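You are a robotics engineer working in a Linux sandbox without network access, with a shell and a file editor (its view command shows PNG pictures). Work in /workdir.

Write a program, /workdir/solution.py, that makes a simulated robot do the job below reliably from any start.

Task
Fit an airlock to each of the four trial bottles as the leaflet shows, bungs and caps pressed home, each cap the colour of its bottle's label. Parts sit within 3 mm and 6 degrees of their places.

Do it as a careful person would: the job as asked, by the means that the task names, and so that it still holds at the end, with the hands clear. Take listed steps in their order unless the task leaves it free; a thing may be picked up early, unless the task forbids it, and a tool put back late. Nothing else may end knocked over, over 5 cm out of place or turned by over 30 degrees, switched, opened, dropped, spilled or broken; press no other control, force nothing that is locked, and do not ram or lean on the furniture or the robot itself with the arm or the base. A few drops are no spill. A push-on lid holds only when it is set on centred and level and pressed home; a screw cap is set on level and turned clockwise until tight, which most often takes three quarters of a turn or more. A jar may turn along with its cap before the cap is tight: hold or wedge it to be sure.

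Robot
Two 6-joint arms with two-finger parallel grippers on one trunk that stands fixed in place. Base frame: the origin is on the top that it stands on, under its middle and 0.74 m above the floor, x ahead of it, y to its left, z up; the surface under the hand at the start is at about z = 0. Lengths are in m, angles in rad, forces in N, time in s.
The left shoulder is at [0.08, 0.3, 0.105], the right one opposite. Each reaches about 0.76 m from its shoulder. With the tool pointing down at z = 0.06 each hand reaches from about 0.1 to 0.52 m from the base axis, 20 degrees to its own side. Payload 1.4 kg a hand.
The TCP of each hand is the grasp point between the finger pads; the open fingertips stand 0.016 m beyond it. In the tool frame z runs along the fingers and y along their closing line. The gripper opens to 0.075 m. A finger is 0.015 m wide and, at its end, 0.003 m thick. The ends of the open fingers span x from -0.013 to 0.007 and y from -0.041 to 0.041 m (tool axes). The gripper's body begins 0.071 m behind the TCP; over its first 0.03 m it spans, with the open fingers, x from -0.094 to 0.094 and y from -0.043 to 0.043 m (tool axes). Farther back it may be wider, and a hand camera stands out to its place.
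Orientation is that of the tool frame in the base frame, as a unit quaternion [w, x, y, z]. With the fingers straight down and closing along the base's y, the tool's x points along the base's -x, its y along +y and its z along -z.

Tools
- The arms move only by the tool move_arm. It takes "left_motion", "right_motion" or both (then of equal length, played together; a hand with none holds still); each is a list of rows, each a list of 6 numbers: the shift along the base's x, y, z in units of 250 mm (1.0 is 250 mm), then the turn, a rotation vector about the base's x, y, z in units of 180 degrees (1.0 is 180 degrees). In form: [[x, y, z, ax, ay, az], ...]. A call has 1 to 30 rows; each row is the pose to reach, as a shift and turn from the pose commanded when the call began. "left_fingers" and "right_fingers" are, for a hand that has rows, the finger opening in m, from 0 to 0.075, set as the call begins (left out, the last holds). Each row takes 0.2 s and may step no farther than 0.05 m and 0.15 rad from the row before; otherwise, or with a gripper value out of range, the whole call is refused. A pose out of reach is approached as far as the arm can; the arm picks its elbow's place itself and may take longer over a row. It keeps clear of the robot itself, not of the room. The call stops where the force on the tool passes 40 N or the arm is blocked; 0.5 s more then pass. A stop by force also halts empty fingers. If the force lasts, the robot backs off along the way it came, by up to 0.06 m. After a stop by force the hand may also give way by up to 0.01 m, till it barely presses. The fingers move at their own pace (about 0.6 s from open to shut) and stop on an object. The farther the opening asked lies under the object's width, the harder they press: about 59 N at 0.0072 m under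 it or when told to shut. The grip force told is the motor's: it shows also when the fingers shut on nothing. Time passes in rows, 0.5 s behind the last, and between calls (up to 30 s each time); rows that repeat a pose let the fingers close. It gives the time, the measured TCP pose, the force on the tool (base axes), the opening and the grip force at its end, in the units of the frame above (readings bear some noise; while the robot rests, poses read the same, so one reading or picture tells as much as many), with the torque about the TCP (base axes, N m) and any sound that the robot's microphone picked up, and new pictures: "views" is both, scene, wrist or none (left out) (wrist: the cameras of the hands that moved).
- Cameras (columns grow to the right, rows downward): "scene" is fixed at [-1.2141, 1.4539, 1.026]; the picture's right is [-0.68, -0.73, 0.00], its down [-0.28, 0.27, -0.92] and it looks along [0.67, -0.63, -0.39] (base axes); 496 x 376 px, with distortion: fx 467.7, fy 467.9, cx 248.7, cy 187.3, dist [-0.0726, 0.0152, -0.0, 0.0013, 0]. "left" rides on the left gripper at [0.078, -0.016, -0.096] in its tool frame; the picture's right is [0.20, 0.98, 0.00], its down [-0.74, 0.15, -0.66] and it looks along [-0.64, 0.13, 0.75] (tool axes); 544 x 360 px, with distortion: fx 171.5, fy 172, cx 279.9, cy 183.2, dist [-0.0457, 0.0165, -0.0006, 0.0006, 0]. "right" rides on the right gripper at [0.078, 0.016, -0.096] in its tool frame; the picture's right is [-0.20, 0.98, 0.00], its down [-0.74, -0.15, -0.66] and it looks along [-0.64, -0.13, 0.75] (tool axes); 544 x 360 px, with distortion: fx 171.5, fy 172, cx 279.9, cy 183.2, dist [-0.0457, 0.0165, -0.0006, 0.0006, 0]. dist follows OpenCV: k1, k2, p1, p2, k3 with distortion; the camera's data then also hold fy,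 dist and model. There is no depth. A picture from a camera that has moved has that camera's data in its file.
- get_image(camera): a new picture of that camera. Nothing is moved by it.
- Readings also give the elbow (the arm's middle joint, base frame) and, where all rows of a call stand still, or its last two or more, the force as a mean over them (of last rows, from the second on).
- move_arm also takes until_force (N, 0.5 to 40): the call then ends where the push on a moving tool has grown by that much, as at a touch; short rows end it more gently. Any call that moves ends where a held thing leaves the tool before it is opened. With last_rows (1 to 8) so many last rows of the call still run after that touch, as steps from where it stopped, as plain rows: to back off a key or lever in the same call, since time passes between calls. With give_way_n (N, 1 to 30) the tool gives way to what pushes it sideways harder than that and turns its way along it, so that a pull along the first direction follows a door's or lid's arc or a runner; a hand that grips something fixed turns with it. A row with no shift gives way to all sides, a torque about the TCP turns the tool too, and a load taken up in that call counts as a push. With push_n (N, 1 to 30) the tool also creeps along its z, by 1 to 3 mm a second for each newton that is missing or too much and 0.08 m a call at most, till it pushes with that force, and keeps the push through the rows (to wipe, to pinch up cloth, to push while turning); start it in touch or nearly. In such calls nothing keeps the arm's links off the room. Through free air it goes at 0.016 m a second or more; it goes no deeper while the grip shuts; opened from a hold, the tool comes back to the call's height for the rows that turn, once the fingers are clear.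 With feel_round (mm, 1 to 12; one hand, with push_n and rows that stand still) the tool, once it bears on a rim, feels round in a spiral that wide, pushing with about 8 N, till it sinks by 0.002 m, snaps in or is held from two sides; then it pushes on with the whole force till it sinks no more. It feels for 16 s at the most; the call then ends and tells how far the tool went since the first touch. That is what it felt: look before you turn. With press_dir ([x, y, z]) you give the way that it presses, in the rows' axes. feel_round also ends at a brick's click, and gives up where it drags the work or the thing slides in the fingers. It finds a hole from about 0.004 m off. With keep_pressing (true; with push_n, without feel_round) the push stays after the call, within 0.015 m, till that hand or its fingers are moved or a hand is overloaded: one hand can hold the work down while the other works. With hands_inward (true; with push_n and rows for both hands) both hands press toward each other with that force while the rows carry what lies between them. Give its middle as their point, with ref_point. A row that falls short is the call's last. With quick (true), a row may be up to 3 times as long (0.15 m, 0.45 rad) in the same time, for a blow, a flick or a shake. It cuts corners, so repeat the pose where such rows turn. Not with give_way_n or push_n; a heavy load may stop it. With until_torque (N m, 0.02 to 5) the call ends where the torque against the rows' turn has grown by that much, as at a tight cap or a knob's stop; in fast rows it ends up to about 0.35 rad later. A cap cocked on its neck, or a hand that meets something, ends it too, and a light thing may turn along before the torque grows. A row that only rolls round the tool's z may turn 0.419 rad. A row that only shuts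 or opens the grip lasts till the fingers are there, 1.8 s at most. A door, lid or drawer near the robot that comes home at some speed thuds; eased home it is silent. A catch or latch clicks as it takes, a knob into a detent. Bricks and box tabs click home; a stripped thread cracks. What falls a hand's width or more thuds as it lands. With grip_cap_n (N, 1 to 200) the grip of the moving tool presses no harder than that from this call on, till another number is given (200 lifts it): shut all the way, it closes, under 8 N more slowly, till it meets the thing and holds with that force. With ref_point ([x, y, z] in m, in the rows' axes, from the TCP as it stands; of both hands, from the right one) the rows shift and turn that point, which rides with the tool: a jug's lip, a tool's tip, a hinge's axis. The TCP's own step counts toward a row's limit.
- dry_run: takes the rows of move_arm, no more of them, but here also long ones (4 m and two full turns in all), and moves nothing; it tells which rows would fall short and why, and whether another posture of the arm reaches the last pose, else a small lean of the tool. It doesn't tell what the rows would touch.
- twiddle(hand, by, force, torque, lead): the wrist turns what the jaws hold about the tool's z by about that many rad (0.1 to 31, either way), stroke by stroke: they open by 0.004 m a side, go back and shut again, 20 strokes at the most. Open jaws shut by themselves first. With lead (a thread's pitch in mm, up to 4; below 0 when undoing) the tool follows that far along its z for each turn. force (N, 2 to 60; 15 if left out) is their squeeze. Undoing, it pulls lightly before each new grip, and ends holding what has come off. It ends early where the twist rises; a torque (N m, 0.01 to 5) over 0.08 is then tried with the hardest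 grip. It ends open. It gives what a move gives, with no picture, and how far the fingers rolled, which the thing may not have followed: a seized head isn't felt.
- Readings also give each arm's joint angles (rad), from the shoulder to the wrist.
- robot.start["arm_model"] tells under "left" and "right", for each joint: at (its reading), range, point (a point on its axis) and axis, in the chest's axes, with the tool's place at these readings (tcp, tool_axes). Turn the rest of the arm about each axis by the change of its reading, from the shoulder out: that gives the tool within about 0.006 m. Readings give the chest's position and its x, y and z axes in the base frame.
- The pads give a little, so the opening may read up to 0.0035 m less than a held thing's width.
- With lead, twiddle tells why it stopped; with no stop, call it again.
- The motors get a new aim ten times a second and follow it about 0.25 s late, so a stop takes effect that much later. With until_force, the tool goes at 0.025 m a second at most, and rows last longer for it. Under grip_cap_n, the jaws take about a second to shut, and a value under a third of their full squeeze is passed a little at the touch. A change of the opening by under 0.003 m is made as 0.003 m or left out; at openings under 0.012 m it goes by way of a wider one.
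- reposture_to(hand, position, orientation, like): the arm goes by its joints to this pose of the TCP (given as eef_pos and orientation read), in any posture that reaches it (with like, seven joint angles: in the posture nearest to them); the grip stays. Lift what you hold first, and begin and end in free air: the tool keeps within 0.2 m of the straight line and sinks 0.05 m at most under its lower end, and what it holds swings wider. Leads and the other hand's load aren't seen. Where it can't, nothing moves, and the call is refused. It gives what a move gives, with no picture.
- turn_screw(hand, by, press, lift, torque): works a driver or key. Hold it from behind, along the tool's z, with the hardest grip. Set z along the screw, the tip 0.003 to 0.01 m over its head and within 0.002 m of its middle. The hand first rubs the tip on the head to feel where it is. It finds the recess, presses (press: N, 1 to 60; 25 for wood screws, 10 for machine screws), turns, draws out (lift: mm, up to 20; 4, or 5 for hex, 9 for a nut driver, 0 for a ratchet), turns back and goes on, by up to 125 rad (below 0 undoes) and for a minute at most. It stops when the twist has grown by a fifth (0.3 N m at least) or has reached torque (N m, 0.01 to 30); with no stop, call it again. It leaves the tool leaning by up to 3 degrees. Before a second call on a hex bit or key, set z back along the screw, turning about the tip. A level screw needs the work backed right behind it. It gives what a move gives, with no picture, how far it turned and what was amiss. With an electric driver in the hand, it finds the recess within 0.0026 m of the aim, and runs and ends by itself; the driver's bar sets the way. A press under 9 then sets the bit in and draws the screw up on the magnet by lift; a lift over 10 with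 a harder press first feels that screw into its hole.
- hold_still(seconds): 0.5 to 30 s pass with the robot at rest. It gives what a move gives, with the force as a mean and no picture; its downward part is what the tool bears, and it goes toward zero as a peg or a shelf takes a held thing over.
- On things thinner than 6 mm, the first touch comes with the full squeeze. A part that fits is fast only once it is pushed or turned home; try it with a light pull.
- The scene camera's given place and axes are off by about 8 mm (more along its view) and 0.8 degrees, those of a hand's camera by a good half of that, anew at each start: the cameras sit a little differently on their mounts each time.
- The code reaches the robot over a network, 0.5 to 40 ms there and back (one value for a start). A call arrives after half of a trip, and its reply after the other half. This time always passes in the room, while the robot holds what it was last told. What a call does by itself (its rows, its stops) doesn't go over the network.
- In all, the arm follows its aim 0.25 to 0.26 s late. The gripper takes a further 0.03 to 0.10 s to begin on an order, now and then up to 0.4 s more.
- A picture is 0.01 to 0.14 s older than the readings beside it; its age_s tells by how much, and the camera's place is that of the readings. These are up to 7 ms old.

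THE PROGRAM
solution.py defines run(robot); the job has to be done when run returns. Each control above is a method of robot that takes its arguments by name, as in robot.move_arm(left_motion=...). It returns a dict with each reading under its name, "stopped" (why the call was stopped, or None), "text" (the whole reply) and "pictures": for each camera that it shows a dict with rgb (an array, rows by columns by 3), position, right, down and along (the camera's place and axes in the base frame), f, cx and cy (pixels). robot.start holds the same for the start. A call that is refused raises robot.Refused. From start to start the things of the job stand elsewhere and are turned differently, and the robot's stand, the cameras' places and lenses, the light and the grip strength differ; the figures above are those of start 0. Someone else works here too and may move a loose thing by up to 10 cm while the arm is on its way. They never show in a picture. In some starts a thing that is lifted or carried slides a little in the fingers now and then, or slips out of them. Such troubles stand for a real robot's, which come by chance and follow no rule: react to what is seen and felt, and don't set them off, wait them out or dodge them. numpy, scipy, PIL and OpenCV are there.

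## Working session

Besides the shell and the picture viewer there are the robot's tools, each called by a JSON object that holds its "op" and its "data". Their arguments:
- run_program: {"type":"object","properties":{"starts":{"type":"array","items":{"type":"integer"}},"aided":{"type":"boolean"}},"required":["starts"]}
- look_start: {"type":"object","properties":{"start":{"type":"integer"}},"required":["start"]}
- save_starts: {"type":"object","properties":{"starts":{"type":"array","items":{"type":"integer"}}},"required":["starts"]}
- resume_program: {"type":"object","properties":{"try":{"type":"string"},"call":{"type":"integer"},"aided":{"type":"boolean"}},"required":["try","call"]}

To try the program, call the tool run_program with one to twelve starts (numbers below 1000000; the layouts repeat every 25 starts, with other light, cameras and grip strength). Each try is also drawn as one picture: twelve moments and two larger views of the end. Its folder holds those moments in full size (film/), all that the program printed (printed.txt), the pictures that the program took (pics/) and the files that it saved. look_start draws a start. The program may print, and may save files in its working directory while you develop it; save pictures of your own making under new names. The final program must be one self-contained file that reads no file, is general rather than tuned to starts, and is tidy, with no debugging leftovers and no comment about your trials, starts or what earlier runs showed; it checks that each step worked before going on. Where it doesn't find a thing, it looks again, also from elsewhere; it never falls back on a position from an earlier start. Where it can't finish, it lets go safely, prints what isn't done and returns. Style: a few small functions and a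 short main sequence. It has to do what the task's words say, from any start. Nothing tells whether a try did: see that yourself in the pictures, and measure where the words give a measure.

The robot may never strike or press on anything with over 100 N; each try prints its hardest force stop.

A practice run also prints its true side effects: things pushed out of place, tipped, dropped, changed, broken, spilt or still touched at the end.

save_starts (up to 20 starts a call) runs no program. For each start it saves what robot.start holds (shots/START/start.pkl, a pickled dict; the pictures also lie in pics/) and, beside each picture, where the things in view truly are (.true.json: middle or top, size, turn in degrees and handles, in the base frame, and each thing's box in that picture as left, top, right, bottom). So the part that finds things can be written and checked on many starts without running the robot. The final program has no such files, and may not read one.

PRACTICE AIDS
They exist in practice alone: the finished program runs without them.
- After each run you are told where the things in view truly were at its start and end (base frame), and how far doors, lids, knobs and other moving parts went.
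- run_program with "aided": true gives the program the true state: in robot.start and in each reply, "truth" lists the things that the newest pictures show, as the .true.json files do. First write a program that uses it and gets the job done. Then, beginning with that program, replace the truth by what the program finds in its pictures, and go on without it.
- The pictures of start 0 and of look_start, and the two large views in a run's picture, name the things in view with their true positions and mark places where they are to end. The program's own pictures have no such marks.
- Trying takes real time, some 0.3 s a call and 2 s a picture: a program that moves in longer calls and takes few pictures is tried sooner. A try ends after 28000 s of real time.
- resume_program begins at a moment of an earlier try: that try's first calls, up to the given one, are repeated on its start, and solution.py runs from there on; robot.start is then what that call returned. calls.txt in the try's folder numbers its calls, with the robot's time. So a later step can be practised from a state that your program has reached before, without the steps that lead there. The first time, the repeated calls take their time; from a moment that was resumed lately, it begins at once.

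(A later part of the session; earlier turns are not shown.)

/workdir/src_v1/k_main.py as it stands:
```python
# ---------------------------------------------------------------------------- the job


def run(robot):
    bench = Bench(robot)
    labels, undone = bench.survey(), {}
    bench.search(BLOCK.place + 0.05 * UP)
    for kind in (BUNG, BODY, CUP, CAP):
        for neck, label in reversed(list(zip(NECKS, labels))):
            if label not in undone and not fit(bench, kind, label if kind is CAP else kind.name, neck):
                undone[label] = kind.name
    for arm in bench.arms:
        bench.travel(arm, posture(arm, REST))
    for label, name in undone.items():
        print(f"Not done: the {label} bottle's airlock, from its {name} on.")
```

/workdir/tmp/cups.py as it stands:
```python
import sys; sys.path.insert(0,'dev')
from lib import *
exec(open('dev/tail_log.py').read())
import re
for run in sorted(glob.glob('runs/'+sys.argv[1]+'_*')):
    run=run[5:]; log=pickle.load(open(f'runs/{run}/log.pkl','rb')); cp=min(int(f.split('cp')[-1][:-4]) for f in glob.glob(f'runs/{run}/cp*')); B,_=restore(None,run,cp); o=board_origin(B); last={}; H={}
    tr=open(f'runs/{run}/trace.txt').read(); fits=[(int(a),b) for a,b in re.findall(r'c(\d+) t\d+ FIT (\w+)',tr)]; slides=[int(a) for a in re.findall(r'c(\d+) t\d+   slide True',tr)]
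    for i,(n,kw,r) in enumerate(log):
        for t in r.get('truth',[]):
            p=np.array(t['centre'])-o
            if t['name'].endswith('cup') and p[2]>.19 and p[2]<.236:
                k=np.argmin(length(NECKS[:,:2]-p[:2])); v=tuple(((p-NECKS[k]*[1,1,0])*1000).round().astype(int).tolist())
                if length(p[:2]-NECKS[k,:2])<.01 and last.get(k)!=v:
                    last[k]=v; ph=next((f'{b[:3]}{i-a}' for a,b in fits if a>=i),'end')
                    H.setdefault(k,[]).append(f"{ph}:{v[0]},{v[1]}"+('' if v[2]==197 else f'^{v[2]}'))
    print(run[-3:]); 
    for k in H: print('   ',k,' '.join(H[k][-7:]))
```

```bash
cd /workdir
python3 dev/sum.py 028 | cut -c1-200; python3 tmp/cups.py 028 | cut -c1-150
```

```text
start101 c815 fit 15 slidefail 29 regrip 0 detour 4 replan 4 looks 2 alone 0 cups [-3,8] [0,8] [-1,8] [-2,10] rack 0 0 -90.0
      c483 1x the cup lies badly in the fingers
      c810 1x the cap does not go home
      c813 2x the left arm was held up: it fell short
      c815 15x the cap lies badly in the fingers
start102 c738 fit 16 slidefail 17 regrip 0 detour 4 replan 0 looks 2 alone 0 cups [-3,0] [-1,-1] [-2,-1] [-1,3] rack
      c525 1x the cup does not go home
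start104 c539 fit 16 slidefail 1 regrip 0 detour 2 replan 1 looks 3 alone 0 cups [-1,-3] [-2,2] [-2,-3] [-1,2] rack 0 0 -90.0
      c88 1x the bung is not where it was seen
start106 c534 fit 16 slidefail 3 regrip 0 detour 2 replan 0 looks 2 alone 0 cups [0,0] [-1,0] [-1,-2] [-1,-3] rack 0 0 -90.0
start111 c526 fit 16 slidefail 0 regrip 0 detour 4 replan 2 looks 2 alone 0 cups [-3,1] [-1,0] [0,-2] [1,1] rack 0 0 -90.0
start116 c529 fit 16 slidefail 2 regrip 0 detour 2 replan 0 looks 2 alone 0 cups [-1,0] [1,1] [-1,1] [-1,0] rack 0 0 -90.0
      c379 1x the left arm was held up: row 4 (row 4: the arm would meet t
start117 c523 fit 16 slidefail 1 regrip 0 detour 4 replan 0 looks 2 alone 0 cups [0,1] [-3,0] [2,1] [0,0] rack 0 0 -90.0
      c259 2x there is no free way for the left arm
start118 c530 fit 16 slidefail 2 regrip 0 detour 1 replan 0 looks 3 alone 0 cups [1,-1] [1,0] [0,1] [-2,1] rack 0 0 -90.0
      c262 4x there is no free way for the left arm
      c439 1x the right arm was held up: stopped in row 13 (right hand): t
start120 c552 fit 16 slidefail 2 regrip 0 detour 3 replan 2 looks 2 alone 0 cups [-1,1] [0,1] [2,2] [0,-1] rack
start121 c664 fit 16 slidefail 16 regrip 0 detour 4 replan 0 looks 2 alone 0 cups [-1,0] [0,0] [2,0] [-3,-2] rack 0 0 -90.0
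      c131 2x there is no free way for the right arm
      c471 1x the cup does not go home
start122 c566 fit 16 slidefail 2 regrip 0 detour 2 replan 3 looks 2 alone 0 cups [0,1] [-1,-1] [0,-2] [-2,2] rack 0 0 -90.0
start124 c536 fit 16 slidefail 3 regrip 0 detour 2 replan 1 looks 2 alone 0 cups [2,0] [-1,-1] [-1,1] [-1,1] rack 0 0 -90.0
101
    3 blu-19:-2,2 blu-18:-1,2 blu-17:-4,-1 blu-16:-2,1 blu-6:-1,1 blu-5:-2,1 red-19:-2,2
    2 cup-5:-2,0^223 cup-4:-1,0^222 cup-3:0,0^224 cup-2:-1,0 gre-7:-1,-1 red-14:-1,0 red-2:-1,8^205
    1 cup-2:0,0 yel-12:1,-1 yel-11:2,-1 yel-6:1,-2 yel-4:0,-1 red-26:0,0 red-2:0,8^202
    0 red-10:-2,4^226 red-9:-1,4^226 red-8:0,5^227 red-7:2,2^227 red-6:3,0^226 red-5:2,5^226 red-4:-3,8^226
102
    3 cup-8:-1,1^224 cup-7:0,1^221 cup-5:0,2^222 cup-4:0,1^221 cup-3:-1,2^223 cup-2:-1,3
    2 gre-18:-3,1 gre-17:-3,-1 gre-16:-3,0 gre-7:-3,-1 gre-5:-2,-1 gre-4:-3,-1 gre-3:-2,-1
    1 cup-8:-2,1^218 cup-7:-2,0^220 cup-6:-1,1^221 cup-5:-1,2^217 cup-4:-2,0^215 cup-3:-2,-1^219 cup-2:-1,-1
    0 cup-2:-2,0 red-23:-1,1 red-21:-2,-1 red-20:-1,1 red-7:-3,0 red-5:-3,-1 red-4:-3,0
104
    3 cup-3:-2,0^221 cup-2:-2,2 blu-7:-1,2 blu-6:-2,2 blu-5:-1,2 blu-4:-2,2 blu-2:-1,2
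    2 cup-5:-2,0^222 cup-4:-1,-1^219 cup-3:-1,-1^220 cup-2:-2,-3 gre-3:-2,-3^198 gre-2:-2,-3
    1 cup-4:-1,1^222 cup-3:-1,1^221 cup-2:-2,1 yel-7:-3,1 yel-6:-3,2 yel-4:-3,1 yel-2:-2,2
    0 cup-7:-2,0^219 cup-6:-1,0^219 cup-5:-2,-1^219 cup-4:-2,0^219 cup-3:-2,0^215 cup-2:-1,-4 red-6:-1,-3
106
    3 cup-4:-1,-1^222 cup-3:-1,-1^220 cup-2:-1,-3 blu-6:-2,-3 blu-5:-1,-3 blu-4:-2,-3 blu-2:-1,-3
    2 cup-2:0,-1 gre-17:1,-1 gre-16:1,0 gre-15:0,-2 gre-14:0,-1 gre-7:0,-2 gre-3:-1,-2
    1 cup-4:-2,-2^220 cup-3:-1,-1^220 cup-2:-1,0 yel-19:-2,-1 yel-18:-1,1 yel-5:-1,0
    0 cup-5:-1,1^223 cup-4:-2,1^221 cup-3:-1,0^222 cup-2:-1,1 red-7:1,1 red-6:1,0 red-5:0,0
111
    3 cup-5:0,1^221 cup-4:-1,0^220 cup-3:0,0^223 cup-2:0,1 blu-7:1,1 blu-4:0,1 blu-2:1,1
    2 cup-5:0,-1^220 cup-4:1,-1^216 cup-3:0,-1^218 cup-2:-1,-2 gre-7:0,-2
    1 cup-5:-1,1^220 cup-4:-1,0^218 cup-3:-1,0^217 cup-2:-1,0 yel-7:0,1 yel-6:-1,0
    0 cup-5:-2,1^235 cup-4:-2,0^219 cup-3:-2,0^218 cup-2:-2,2 red-7:-3,2 red-6:-3,1
116
    3 cup-4:-1,0^220 cup-3:-1,1^220 cup-2:-1,1 blu-5:-1,0
    2 cup-4:0,0^220 cup-3:0,0^222 cup-2:-1,1 gre-14:0,2 gre-13:-1,1 gre-5:-2,1 gre-3:-1,1
    1 cup-4:0,1^220 cup-3:0,1^218 cup-2:0,1^220 cup-1:1,1 yel-7:0,1 yel-6:0,0 yel-5:1,1
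    0 cup-2:-1,1 red-16:0,2 red-15:-1,0 red-14:-2,-1 red-13:-1,0 red-7:-1,1 red-6:-1,0
117
    3 blu-6:-1,0 blu-5:0,0 blu-4:-1,0 blu-3:-1,0^198 blu-2:0,0 yel-5:-1,0 red-6:0,0
    2 cup-5:1,0^222 cup-4:1,0^220 cup-3:1,1^222 cup-2:2,1 gre-4:1,0 gre-3:2,0 gre-2:2,1
    1 cup-4:-3,-1^218 cup-3:-3,-1^220 cup-2:-3,0 yel-5:-3,-1 yel-4:-3,0 yel-3:-4,0^198 yel-2:-3,0
    0 cup-7:-3,0^218 cup-6:-2,-1^223 cup-5:-2,1^218 cup-4:-1,1^218 cup-2:0,1 red-7:-1,2 red-6:0,1
118
    3 cup-5:-1,0^218 cup-4:-2,1^219 cup-3:-1,1^220 cup-2:-2,1
    2 cup-5:-1,1^220 cup-4:0,1^220 cup-2:-1,0 gre-7:0,1 gre-4:-1,1 gre-3:0,1^198 gre-2:0,1
    1 cup-6:0,-1^233 cup-5:1,-1^219 cup-4:0,-2^219 cup-3:1,-1^217 cup-2:1,0
    0 cup-4:-1,0^222 cup-3:-1,0^220 cup-2:0,0 red-7:-1,-1 red-6:0,0 red-5:0,-1 red-3:1,-1
120
    3 cup-4:-1,0^219 cup-3:-1,0^217 cup-2:1,-2 blu-7:1,-1 blu-4:0,-1 blu-3:0,0 blu-2:0,-1
    2 cup-6:1,0^221 cup-5:1,0^219 cup-4:1,1^219 cup-3:1,1^220 cup-2:2,2 gre-7:1,2 gre-2:2,2
    1 cup-6:0,1^221 cup-5:1,0^221 cup-4:1,1^220 cup-3:1,0^220 cup-2:0,0 yel-7:0,1
    0 red-21:-2,-1 red-13:-2,-2 red-12:-1,1 red-8:0,2 red-7:0,1 red-6:-1,0 red-5:-1,1
121
    3 cup-4:1,0^219 cup-3:0,-1^218 cup-2:-1,-2 blu-21:1,-1 blu-20:2,-1 blu-19:-2,-2 blu-5:-3,-2
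    2 cup-2:2,0 cup-33:2,1 cup-32:2,0 cup-27:2,1 gre-7:2,0 gre-6:2,1 gre-5:2,0
    1 cup-5:0,1^234 cup-4:0,0^221 cup-3:0,0^219 cup-2:0,1 yel-6:0,0 yel-3:0,0^198 yel-2:0,0
    0 cup-7:0,1^218 cup-6:0,1^220 cup-5:0,0^218 cup-3:0,0^221 cup-2:-1,0 red-4:-1,-1 red-3:-1,0
122
    3 cup-4:-2,1^221 cup-3:-2,0^222 cup-2:-2,2 blu-7:-3,2 blu-5:-2,2 blu-4:-3,1 blu-3:-2,2
    2 cup-3:-1,-1^222 cup-2:-1,-3 gre-22:-1,-2 gre-21:-1,-4 gre-20:0,-1 gre-6:1,0 gre-5:0,-2
    1 cup-4:2,0^222 cup-3:2,1^224 cup-2:0,0 gre-6:0,1 yel-7:0,0 yel-4:0,-1 yel-3:-1,-1
    0 cup-5:-1,-1^217 cup-4:-1,1^217 cup-3:-1,1^214 cup-2:0,1 cup-1:-1,1 red-7:1,1 red-6:0,1
124
    3 cup-5:-1,0^221 cup-4:0,1^223 cup-3:0,1^221 cup-2:-1,1 blu-7:-1,2 blu-6:-1,1
    2 cup-5:0,1^235 cup-4:-1,0^220 cup-3:-1,1^219 cup-2:-1,0 gre-6:0,2 gre-5:-1,1
    1 yel-8:-2,-1 yel-7:-1,0 yel-6:-2,0 yel-5:-1,0 yel-4:-2,0 yel-3:-1,0 yel-2:-1,-1
    0 cup-5:-1,-1^221 cup-4:-1,-1^219 cup-3:-1,0^222 cup-2:0,0 red-12:-1,-1 red-11:1,0 red-6:2,0
```

```bash
cd /workdir && ls && wc -l src/*
```

```text
cache
dev
pics
runs
shots
solution.py
src
src_v1
src_v2
start0
surveys
tmp
  128 src/a_geometry.py
  124 src/b_shapes.py
  212 src/c_vision.py
  228 src/d_parts.py
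  212 src/e_arms.py
   46 src/f_routes.py
   27 src/g_survey.py
  108 src/h_grasps.py
  128 src/i_bench.py
  245 src/j_skills.py
   22 src/k_main.py
 1480 total
```

```bash
cd /workdir && cat src/j_skills.py src/k_main.py
```

```text
# ---------------------------------------------------------------------------- taking and putting down

SLIDE = np.array([0.004, 0.0008, 0.004, 0.02, 0.15, 0.02])      # how a part may lie off in the fingers
FLEX = 0.0003                                                   # how far the links give, in m per N
BODY_RIM = NECKS[0, 2] + BODY.seat + BODY.half_length
STRAY = np.repeat([0.003, 0.012], 3)                            # how a hand may be off in an odd posture
HOPS = np.vstack([np.zeros(3), 0.003 * turn(np.radians([0, 180, 60, 240, 120, 300])[:, None] * UP)[:, 0]])
JIGGLE = np.array([[0.005 * np.cos(0.8 * i) * (i < 10), 0.005 * np.sin(0.8 * i) * (i < 10), -0.002 * min(i, 4)]
                   for i in range(12)])


def without_spin(old, new):
    """The new pose of a round part, turned about its axis to lie nearest to the old one."""
    angle = np.arccos(np.clip(old[:3, 2] @ new[:3, 2], -1, 1))
    return nudged(old, np.r_[new[:3, 3] - old[:3, 3], angle * unit(np.cross(old[:3, 2], new[:3, 2]))])


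def look_closely(bench, part, view):
    """Measure a loose part anew. Returns whether it lies just where it was thought to."""
    old, others = part.pose, bench.things(part)
    slides = RANDOM.normal(0, 1, (16, 49, 6)) * [[[0.005, 0.005, 0, tilt, tilt, 0.15]] for tilt in [0, 0.2] * 8]
    if refine(part, nudged(old, slides), [view], Scene(others), tether=10) > 0.4:
        snap_to_edges(part, view, others)
    else:
        part.pose, views = old, [view] + bench.look_at(old[:3, 3], UP, 0.16, part)
        poses = np.concatenate([nudged(old, slides), rough_poses(part.kind, part.place)])
        if refine(part, poses, views, Scene(others), tether=5) < 0.27 * bench.strictness:
            bench.loose.remove(part)
            bench.not_there.append(Thing(part.shape, old))
            raise Trouble(f"the {part.kind.name} is not where it was seen", old[:3, 3])
    part.pose = without_spin(old, part.pose)
    return length(part.place - old[:3, 3]) < 0.006 and part.axis @ old[:3, 2] > 0.985


def find_closed_end(bench, cup):
    for view in bench.look_at(cup.place, cup.axis, 0.15, cup):
        look_closely(bench, cup, view)
        turn_closed_end_up(cup, [view], Scene(bench.things(cup)))
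    cup.sure = True


def take(bench, move):
    """Pick the part up. Returns False, with nothing touched, if a close look calls for a new plan."""
    arm, part = move.arm, move.part
    if not part.sure:
        return find_closed_end(bench, part)
    above = arm.model.joints(shifted(part.pose @ move.grasp, LIFT * UP))
    arm.set_fingers(2 * (move.radius + ROOM))
    bench.go(arm, above)
    if not look_closely(bench, part, bench.look(arm)):
        return False
    tool = part.pose @ move.grasp
    if length(arm.joints - above) > 0.15:
        bench.go(arm, above)
    arm.glide(shifted(tool, 0.004 * UP))
    if arm.tool[2, 3] > tool[2, 3] + 0.012:
        bench.loose.remove(part)
        raise arm.held_up(arm.joints, "the fingers came down on something")
    arm.settle(tool, tolerance=0.001)
    bench.loose.remove(part)
    arm.grab(part, move.radius)
    arm.glide(shifted(arm.tool, LIFT * UP))
    return True


def easiest(bench, arm, goals, force=0):
    """Of these goals for the held part, each turned any way about its axis, the easiest to reach."""
    goals = (goals[..., None, :, :] @ frame(np.zeros(3), turn(YAWS[:, None] * UP))).reshape(-1, 4, 4)
    ease = comfort(arm, goals @ inverse(arm.grip), arm.radius, Scene(bench.things()), force)
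    if not ease.any():
        raise Trouble(f"the {arm.load.kind.name} lies badly in the fingers")
    return goals[ease.argmax()]


def let_go(bench, arm, pose, parts):
    arm.set_fingers(2 * (arm.radius + ROOM))
    arm.load.pose = pose
    parts.append(arm.load)
    arm.load = None
    arm.glide(shifted(arm.tool, 0.015 * UP))
    bench.back_off(arm)


def set_down(bench, arm, goals):
    goal = easiest(bench, arm, goals)
    bench.go(arm, arm.tool_joints(shifted(goal, LIFT * UP)))
    arm.glide(goal @ inverse(arm.grip), pace=0.008)
    let_go(bench, arm, goal, bench.loose)


# ---------------------------------------------------------------------------- fitting


def rough_grip(arm, views):
    """The grip that fits the views best, should the part have slid or swivelled between the fingers."""
    slides = np.mgrid[-2:2.1:0.33, 0:1, -2:2.1:0.33, 0:1, -3:3.1:0.3, 0:1].reshape(6, -1).T
    grips = nudged(arm.grip, slides * SLIDE)
    scores = edge_match(arm.load, arm.tool @ grips, views)
    return grips[np.argmax(scores - 0.025 * length(slides))]


def find_in_hand(bench, arm, views):
    """Measure the grip, together with how far each camera strays from where it is thought to be.

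    The first view is the holding hand's. Returns the motion from where that hand is thought to be to where it is.
    """
    part, axes, pick = arm.load, np.kron(np.eye(2), arm.tool[:3, :3]), np.eye(len(views) + 1)
    views[0].pose = arm.tool @ arm.model.mount
    for view in views[1:]:
        arm.blank_out(view)
    part.pose = arm.tool @ rough_grip(arm, views)
    poses, pivot, state = np.array([each.pose for each in [part] + views]), frame(part.place), np.zeros((len(pick), 6))
    trust = block_diag(axes @ np.diag(SLIDE ** -2) @ axes.T, *[np.diag(STRAY ** -2)] * len(views))
    for reach in (6, 4, 3, 2, 2):
        scene, weight, pull = Scene(bench.things() + [part]), trust, -trust @ state.ravel()
        for view, own in zip(views, pick[1:]):
            for things, mix in ((bench.landmarks(), -own), ([part], pick[0] + pick[1] - own)):
                more = softened(*edge_evidence(view, things, scene, reach, pivot[:3, 3]), PLAY / 2)
                weight, pull = weight + np.kron(np.outer(mix, mix), more[0]), pull + np.kron(mix, more[1])
        state += np.linalg.solve(weight, pull).reshape(-1, 6)
        slid, *strays = nudged(pivot, state) @ inverse(pivot)
        for each, pose in zip([part] + views, ([strays[0] @ slid] + strays) @ poses):
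            each.pose = pose
    arm.grip = without_spin(arm.grip, inverse(arm.tool) @ slid @ poses[0])
    return strays[0]


def over_rim(arm, goal):
    """The goal; for a cup, which falls the last of its way, at the height where the fingertips just clear the body."""
    tips = carry(goal @ inverse(arm.grip), FINGERTIP)[:, 2].min()
    return shifted(goal, (BODY_RIM + 0.002 - tips) * UP) if arm.load.kind is CUP else goal


def line_up(bench, arm, goal):
    """Hold the part over the goal and look at it with both hands. Returns the goal as this arm has to aim for it."""
    kind = arm.load.kind
    for _ in range(4):
        goal, tip, axis = easiest(bench, arm, over_rim(arm, goal), kind.push), arm.tip(), arm.grip[:3, 2]
        bench.go(arm, arm.tool_joints(shifted(goal, (kind.entry + 0.018) * UP)))
        from_aside = bench.look_at(carry(arm.tool, tip[None])[0], arm.tool[:3, 1], 0.15)
        stray = find_in_hand(bench, arm, [bench.look(arm)] + from_aside)
        if length(arm.tip() - tip) < 0.006 and arm.grip[:3, 2] @ axis > 0.995:
            return inverse(stray) @ over_rim(arm, goal)
    raise Trouble(f"the {kind.name} does not lie still in the fingers")


def slide_in(arm, goal):
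    """Lower the part to the goal, jiggling it where it sticks. If it stands on a rim, lift it and return False."""
    kind, tool = arm.load.kind, goal @ inverse(arm.grip)
    arm.settle(shifted(tool, (kind.entry + 0.004) * UP), arm.tip())
    first = shifted(arm.tool, (tool[2, 3] + max(kind.entry - 0.014, 0.001) - arm.tool[2, 3]) * UP)
    for aim, allowed in ((first, kind.entry - 0.006), (shifted(tool, 0.001 * UP), 0.007 if kind.push else 0.004)):
        arm.glide(aim, pace=0.006)
        if arm.held()[0].place[2] > goal[2, 3] + allowed:
            arm.move(shifted(arm.aim, JIGGLE))
        if arm.held()[0].place[2] > goal[2, 3] + allowed:
            arm.glide(shifted(tool, (kind.entry + 0.012) * UP))
            return False
    return True


def press_home(arm):
    """Press ever harder until a push fit snaps, then ease off as far as the arm has bent. Returns whether it is home."""
    start, height, point = arm.aim, arm.tool[2, 3], arm.held()[0].place
    for force in np.arange(10, 1.4 * arm.load.kind.push, 5):
        if "snap" in arm.heard or not arm.press(joints_for(start), point, force):
            break
    sunk = height - arm.tool[2, 3] - FLEX * force
    arm.press(joints_for(shifted(start, -max(sunk, 0) * UP)), point, 0)
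    return "snap" in arm.heard or arm.load.kind is BODY


def grip_anew(arm, goal):
    """Take a fresh hold of a part that stands in its seat, with the fingertips well above the seat's rim."""
    part, arm.load = arm.load, None
    arm.set_fingers(2 * arm.radius + ROOM)
    part.pose = goal
    rise = goal[2, 3] + part.kind.grips[0, 0] + 0.001 - carry(arm.tool, FINGERTIP)[:, 2].min()
    arm.settle(shifted(arm.tool, rise * UP), tolerance=0.001)
    arm.grab(part, arm.radius)


def bring_home(arm, goal):
    """Centre a cup for its fall; press the other parts, with a fresh hold if need be. Returns whether it worked."""
    if arm.load.kind is CUP:
        arm.settle(goal @ inverse(arm.grip), arm.tip(), tolerance=0.0004)
        return True
    if press_home(arm):
        return True
    grip_anew(arm, goal)
    return press_home(arm)


def insert(bench, arm, goal):
    """Fit the held part. A cup or cap that does not even go in is taken to be upside down."""
    kind, went_in = arm.load.kind, False
    for hops in (HOPS[:1], HOPS, 1.5 * HOPS):
        aim, arm.heard = line_up(bench, arm, goal), ""
        if any(slide_in(arm, shifted(aim, hop)) for hop in hops):
            if bring_home(arm, aim):
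                return let_go(bench, arm, goal, bench.fitted)
            bench.back_off(arm)
            went_in = True
    if kind in (CUP, CAP) and not went_in:
        arm.grip = arm.grip @ frame(np.zeros(3), turn([np.pi, 0, 0]))
    raise Trouble(f"the {kind.name} does not go home")


def empty_hands(bench):
    """Get both hands clear and empty. Returns where a part has slipped out, if one has."""
    lost = None
    for arm in bench.arms:
        if arm.load and not arm.holds():
            lost = arm.held()[0].place * [1, 1, 0] + 0.045 * UP
            arm.set_fingers(2 * (arm.radius + ROOM))
            arm.load = None
        bench.back_off(arm)
    for arm in bench.arms:
        if arm.load:
            bench.park(arm.other)
            set_down(bench, arm, spare_poses(bench, arm.held()[0]))
    return lost


def fit(bench, kind, colour, neck):
    """Fit one part at a neck, trying again after any trouble. Returns whether it is done."""
    goal, near = frame(neck + kind.seat * UP), None
    for _ in range(12):
        try:
            if near is not None:
                lost = empty_hands(bench)
                bench.search(near if lost is None else lost)
            parts, near = [part for part in bench.loose if part.colour == colour], None
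            if not parts:
                raise Trouble(f"no {kind.name} is in sight")
            move = plan(bench, parts, goal)
            if take(bench, move):
                if move.goal is goal:
                    insert(bench, move.arm, goal)
                    return True
                set_down(bench, move.arm, move.goal)
        except Trouble as trouble:
            print(trouble)
            near = trouble.place
    return False
# ---------------------------------------------------------------------------- the job


def clear_off(bench):
    """Put down whatever is still held and take both hands away."""
    for arm in bench.arms * 3:
        with suppress(Trouble):
            empty_hands(bench)
            bench.park(arm)


def run(robot):
    bench = Bench(robot)
    labels, undone = bench.survey(), {}
    bench.search(BLOCK.place + 0.05 * UP)
    for kind in (BUNG, BODY, CUP, CAP):
        for neck, label in reversed(list(zip(NECKS, labels))):
            if label not in undone and not fit(bench, kind, label if kind is CAP else kind.name, neck):
                undone[label] = kind.name
    clear_off(bench)
    for label, name in undone.items():
        print(f"Not done: the {label} bottle's airlock, from its {name} on.")
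```

```bash
cd /workdir && cat src/a_geometry.py src/b_shapes.py
```

```text
import itertools
from contextlib import suppress

import cv2
import numpy as np
from scipy.linalg import block_diag
from scipy.spatial.transform import Rotation

# ---------------------------------------------------------------------------- geometry

UP = np.array([0.0, 0.0, 1.0])
RANDOM = np.random.default_rng(0)


def length(v):
    return np.linalg.norm(v, axis=-1)


def unit(v):
    return v / (length(v)[..., None] + 1e-12)


def dot(a, b):
    return np.sum(a * b, axis=-1)


def turn(vector):
    """Rotation matrices of rotation vectors."""
    vector = np.asarray(vector, float)
    return Rotation.from_rotvec(vector.reshape(-1, 3)).as_matrix().reshape(vector.shape + (3,))


def turn_vector(rotation):
    return Rotation.from_matrix(rotation.reshape(-1, 3, 3)).as_rotvec().reshape(rotation.shape[:-1])


def frame(place, rotation=np.eye(3)):
    """Poses as 4 x 4 matrices. Like all helpers here, it also takes stacks."""
    place = np.asarray(place, float)
    pose = np.zeros(np.broadcast_shapes(place.shape[:-1], rotation.shape[:-2]) + (4, 4))
    pose[..., :3, :3], pose[..., :3, 3], pose[..., 3, 3] = rotation, place, 1
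    return pose


def frame_along(place, axis):
    """A pose whose z is the given axis."""
    axis = unit(np.asarray(axis, float))
    x = unit(np.cross(np.where(np.abs(axis[..., 1:2]) < 0.8, [0, 1, 0], [1, 0, 0]), axis))
    return frame(place, np.stack([x, np.cross(axis, x), axis], -1))


def inverse(pose):
    return np.linalg.inv(pose)


def carry(pose, points):
    return points @ pose[..., :3, :3].swapaxes(-1, -2) + pose[..., None, :3, 3]


def nudged(pose, step):
    """The pose shifted by step[:3] and turned about its own origin by step[3:], in outer axes."""
    step = np.asarray(step, float)
    return frame(pose[..., :3, 3] + step[..., :3], turn(step[..., 3:]) @ pose[..., :3, :3])


def shifted(pose, by):
    return frame(pose[..., :3, 3] + by, pose[..., :3, :3])


def step_between(a, b):
    """The step that nudges pose a to pose b."""
    rotation = b[..., :3, :3] @ a[..., :3, :3].swapaxes(-1, -2)
    return np.concatenate([b[..., :3, 3] - a[..., :3, 3], turn_vector(rotation)], -1)


def hand_rotation(yaw, pitch):
    """Fingers down, then leant forward by pitch, then swung about the vertical by yaw."""
    yaw, pitch = np.asarray(yaw, float)[..., None], np.asarray(pitch, float)[..., None]
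    return turn(yaw * UP) @ turn((np.pi - pitch) * [0, 1, 0])


# ---------------------------------------------------------------------------- an arm's links

LINKS = np.array([[0, 0, 0], [0.02, 0, 0.105], [0, 0, 0.264], [-0.06, 0, 0.245], [0, 0, 0.074], [0, 0, 0]])
AXES = np.array([[0, 0, 1], [0, 1, 0], [0, 1, 0], [0, 1, 0], [1, 0, 0], [0, 0, 1]])
TOOL = np.array([0.044, 0, 0.1663])
JOINT_LOW = np.array([-2.2, -1.535, 0.5, -1.535, -1.535, -2.059])
JOINT_HIGH = np.array([2.2, 2.059, 3.054, 1.535, 1.535, 2.059])


def link_frames(joints):
    """The frames of the six links and of the tool, seen from the arm's foot."""
    frames, pose = [], np.eye(4)
    for i in range(6):
        pose = pose @ frame(LINKS[i], turn(joints[..., i, None] * AXES[i]))
        frames.append(pose)
    return np.stack(frames + [pose @ frame(TOOL)], -3)


def tool_at(joints):
    return link_frames(joints)[..., 6, :, :]


def joints_for(tool):
    """The elbow-up joint angles for tool poses seen from the arm's foot; nan beyond its reach."""
    rotation = tool[..., :3, :3]
    wrist = tool[..., :3, 3] - rotation @ TOOL
    heading = np.arctan2(wrist[..., 1], wrist[..., 0])
    local = turn(-heading[..., None] * UP) @ rotation
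    pitch = np.arctan2(local[..., 0, 2], local[..., 2, 2]) % (2 * np.pi)
    side = -np.arcsin(np.clip(local[..., 1, 2], -1, 1))
    roll = np.arctan2(local[..., 1, 0], local[..., 1, 1])
    out = length(wrist[..., :2]) - LINKS[4, 2] * np.sin(pitch) - LINKS[1, 0]
    up = wrist[..., 2] - LINKS[4, 2] * np.cos(pitch) - LINKS[1, 2]
    upper, fore = length(LINKS[2:4])
    cosine = (out ** 2 + up ** 2 - upper ** 2 - fore ** 2) / (2 * upper * fore)
    bend = np.arccos(np.where(np.abs(cosine) < 0.98, cosine, np.nan))
    shoulder = np.arctan2(out, up) - np.arctan2(fore * np.sin(bend), upper + fore * np.cos(bend))
    elbow = bend - np.arctan2(LINKS[3, 0], LINKS[3, 2])
    return np.stack([heading, shoulder, elbow, pitch - shoulder - elbow, side, roll], -1)


def joint_slack(joints):
    """How far the joints are from a limit, or the wrist from passing over the foot; negative out of reach."""
    leans = np.cumsum(joints[..., 1:4], -1)
    outward = LINKS[1, 0] + np.sin(leans) @ LINKS[2:5, 2] + np.cos(leans) @ LINKS[2:5, 0]
    slack = np.minimum(joints - JOINT_LOW, JOINT_HIGH - joints).min(-1)
    return np.nan_to_num(np.minimum(slack, 4 * (outward - 0.05)), nan=-1)
# ---------------------------------------------------------------------------- shapes


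class Shape:
    """Solids (centre, half sizes, round or not) and edge samples (point, direction, two face normals)."""

    def __init__(self, solids, edges):
        self.solids = np.reshape(solids, (-1, 7)).astype(float)
        self.edges = np.reshape(edges, (-1, 4, 3)).astype(float)

    def __add__(self, other):
        return Shape(np.vstack([self.solids, other.solids]), np.vstack([self.edges, other.edges]))


def box(half_x, half_y, bottom, top, x=0.0, y=0.0):
    centre = np.array([x, y, (bottom + top) / 2])
    half, edges = np.array([half_x, half_y, (top - bottom) / 2]), []
    for i in range(3):
        along, a, b = np.roll(np.eye(3), i, 0)
        steps = np.arange(0.002 - half @ along, half @ along, 0.006)
        edges += [[centre + half * (u + v) + t * along, along, u, v] for u in (a, -a) for v in (b, -b) for t in steps]
    return Shape([*centre, *half, 0], edges)


def cone(bottom, top, bottom_radius, top_radius=None, sides=40):
    top_radius = top_radius or bottom_radius

    def spoke(i):
        return np.array([np.cos(2 * np.pi * i / sides), np.sin(2 * np.pi * i / sides), 0])

    def face(i):
        return unit(spoke(i) * (top - bottom) + UP * (bottom_radius - top_radius))

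    edges = []
    for i in range(sides):
        low, high = bottom_radius * spoke(i) + bottom * UP, top_radius * spoke(i) + top * UP
        around = np.cross(UP, spoke(i))
        edges += [[low, around, face(i), -UP], [high, around, face(i), UP]]
        edges += [[low + t * unit(high - low), unit(high - low), face(i - 0.5), face(i + 0.5)]
                  for t in np.arange(0.001, length(high - low), 0.0025 if top_radius > 0.005 else 0.001)]
    radius = (bottom_radius + top_radius) / 2
    return Shape([0, 0, (bottom + top) / 2, radius, radius, (top - bottom) / 2, 1], edges)


class Thing:
    """A shape at a pose, with the name of the colour that it shows."""

    def __init__(self, shape, pose, colour=None):
        self.shape, self.pose, self.colour = shape, pose, colour

    @property
    def place(self):
        return self.pose[:3, 3]

    @property
    def axis(self):
        return self.pose[:3, 2]

    def contour(self, eye):
        """Where its surface turns away from the eye: points, their directions and outward normals."""
        edges = self.shape.edges @ self.pose[:3, :3].T
        sight = edges[:, 0] + self.place - eye
        on = (dot(edges[:, 2], sight) > 0) != (dot(edges[:, 3], sight) > 0)
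        edges, outward = edges[on], unit(np.cross(edges[on, 1], sight[on]))
        return eye + sight[on], edges[:, 1], outward * np.sign(dot(outward, edges[:, 2] + edges[:, 3]))[:, None]


class Scene:
    """The solids of some things, for distances and lines of sight."""

    def __init__(self, things):
        self.inward = inverse(np.concatenate([t.pose @ frame(t.shape.solids[:, :3]) for t in things]))
        solids = np.concatenate([t.shape.solids for t in things])
        self.half, self.round = solids[:, 3:6], solids[:, 6] > 0

    def gaps(self, centres, radii=0.0):
        """Each ball's distance from the nearest solid: negative for an overlap, 0.03 at the most."""
        flat, radii = centres.reshape(-1, 3), np.broadcast_to(radii, centres.shape[:-1]).ravel()
        nearest = radii + 0.03
        for inward, half, is_round in zip(self.inward, self.half, self.round):
            local = np.abs(inward[:3, :3] @ flat.T + inward[:3, 3:])
            near = np.nonzero((local - half[:, None]).max(0) < nearest)[0]
            beyond = local[:, near].T - half
            if is_round:
                beyond = np.c_[np.hypot(*local[:2, near]) - half[0], beyond[:, 2]]
            gap = length(np.maximum(beyond, 0)) + np.minimum(beyond.max(1), 0)
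            nearest[near] = np.minimum(nearest[near], gap)
        return (nearest - radii).reshape(centres.shape[:-1])

    def hides(self, eye, points):
        """Which points lie behind a solid, seen from the eye."""
        start = carry(self.inward, eye[None])
        way, half = carry(self.inward, points) - start + 1e-9, self.half[:, None] - 0.0012
        first, last = (-start - np.sign(way) * half) / way, (-start + np.sign(way) * half) / way
        square = dot(way[..., :2], way[..., :2])
        middle = -dot(start[..., :2], way[..., :2]) / square
        chord = middle ** 2 - (dot(start[..., :2], start[..., :2]) - half[..., 0] ** 2) / square
        chord = np.sign(chord) * np.sqrt(np.abs(chord))
        first[self.round, :, :2] = (middle - chord)[self.round, :, None]
        last[self.round, :, :2] = (middle + chord)[self.round, :, None]
        return (np.maximum(first.max(-1), 0) < np.minimum(last.min(-1), 1)).any(0)


# ---------------------------------------------------------------------------- the workplace
# Places are in the board's frame: from the middle of the mat, on the table, x away from the robot.

MAT_HALF, MAT_TOP = np.array([0.16, 0.38]), 0.009
BLOCK_HALF, BLOCK_TOP = 0.049, 0.036
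LEAFLET_HALF = 0.209
NECKS = np.array([[-0.06, y, 0.146] for y in (0.12, 0.04, -0.04, -0.12)])

MAT = Thing(box(*MAT_HALF, 0, MAT_TOP), np.eye(4), "not wood")
RACK = Thing(box(0.046, 0.175, MAT_TOP, 0.021) + box(0.028, 0.175, 0.114, 0.122), frame([-0.06, 0, 0]), "wood")
BLOCK = Thing(box(BLOCK_HALF, BLOCK_HALF, MAT_TOP, BLOCK_TOP), frame([0.075, 0.26, 0]), "wood")
BOTTLE_NECKS = [Thing(cone(-0.021, 0, 0.018), frame(neck), "not wood") for neck in NECKS]
LANDMARKS = [MAT, RACK, BLOCK, *BOTTLE_NECKS]
TABLE = Thing(box(1, 1, -0.2, 0), np.eye(4))
FURNITURE = LANDMARKS + [
    TABLE,
    *(Thing(cone(-0.125, -0.04, 0.034), frame(neck)) for neck in NECKS),                    # bottles
    *(Thing(cone(0.02, 0.127, 0.007), frame([-0.06, y, 0])) for y in (-0.165, 0.165)),      # the rack's posts
    Thing(box(0.2, 1, 0, 1, x=0.57) + box(1, 0.2, 0, 1, y=-0.85), np.eye(4)),               # walls
]
LEAFLET = Thing(box(0.07, LEAFLET_HALF + 0.002, 0, 0.305, x=0.07), frame([0.178, 0, 0], turn([0, 0.53, 0])))
```

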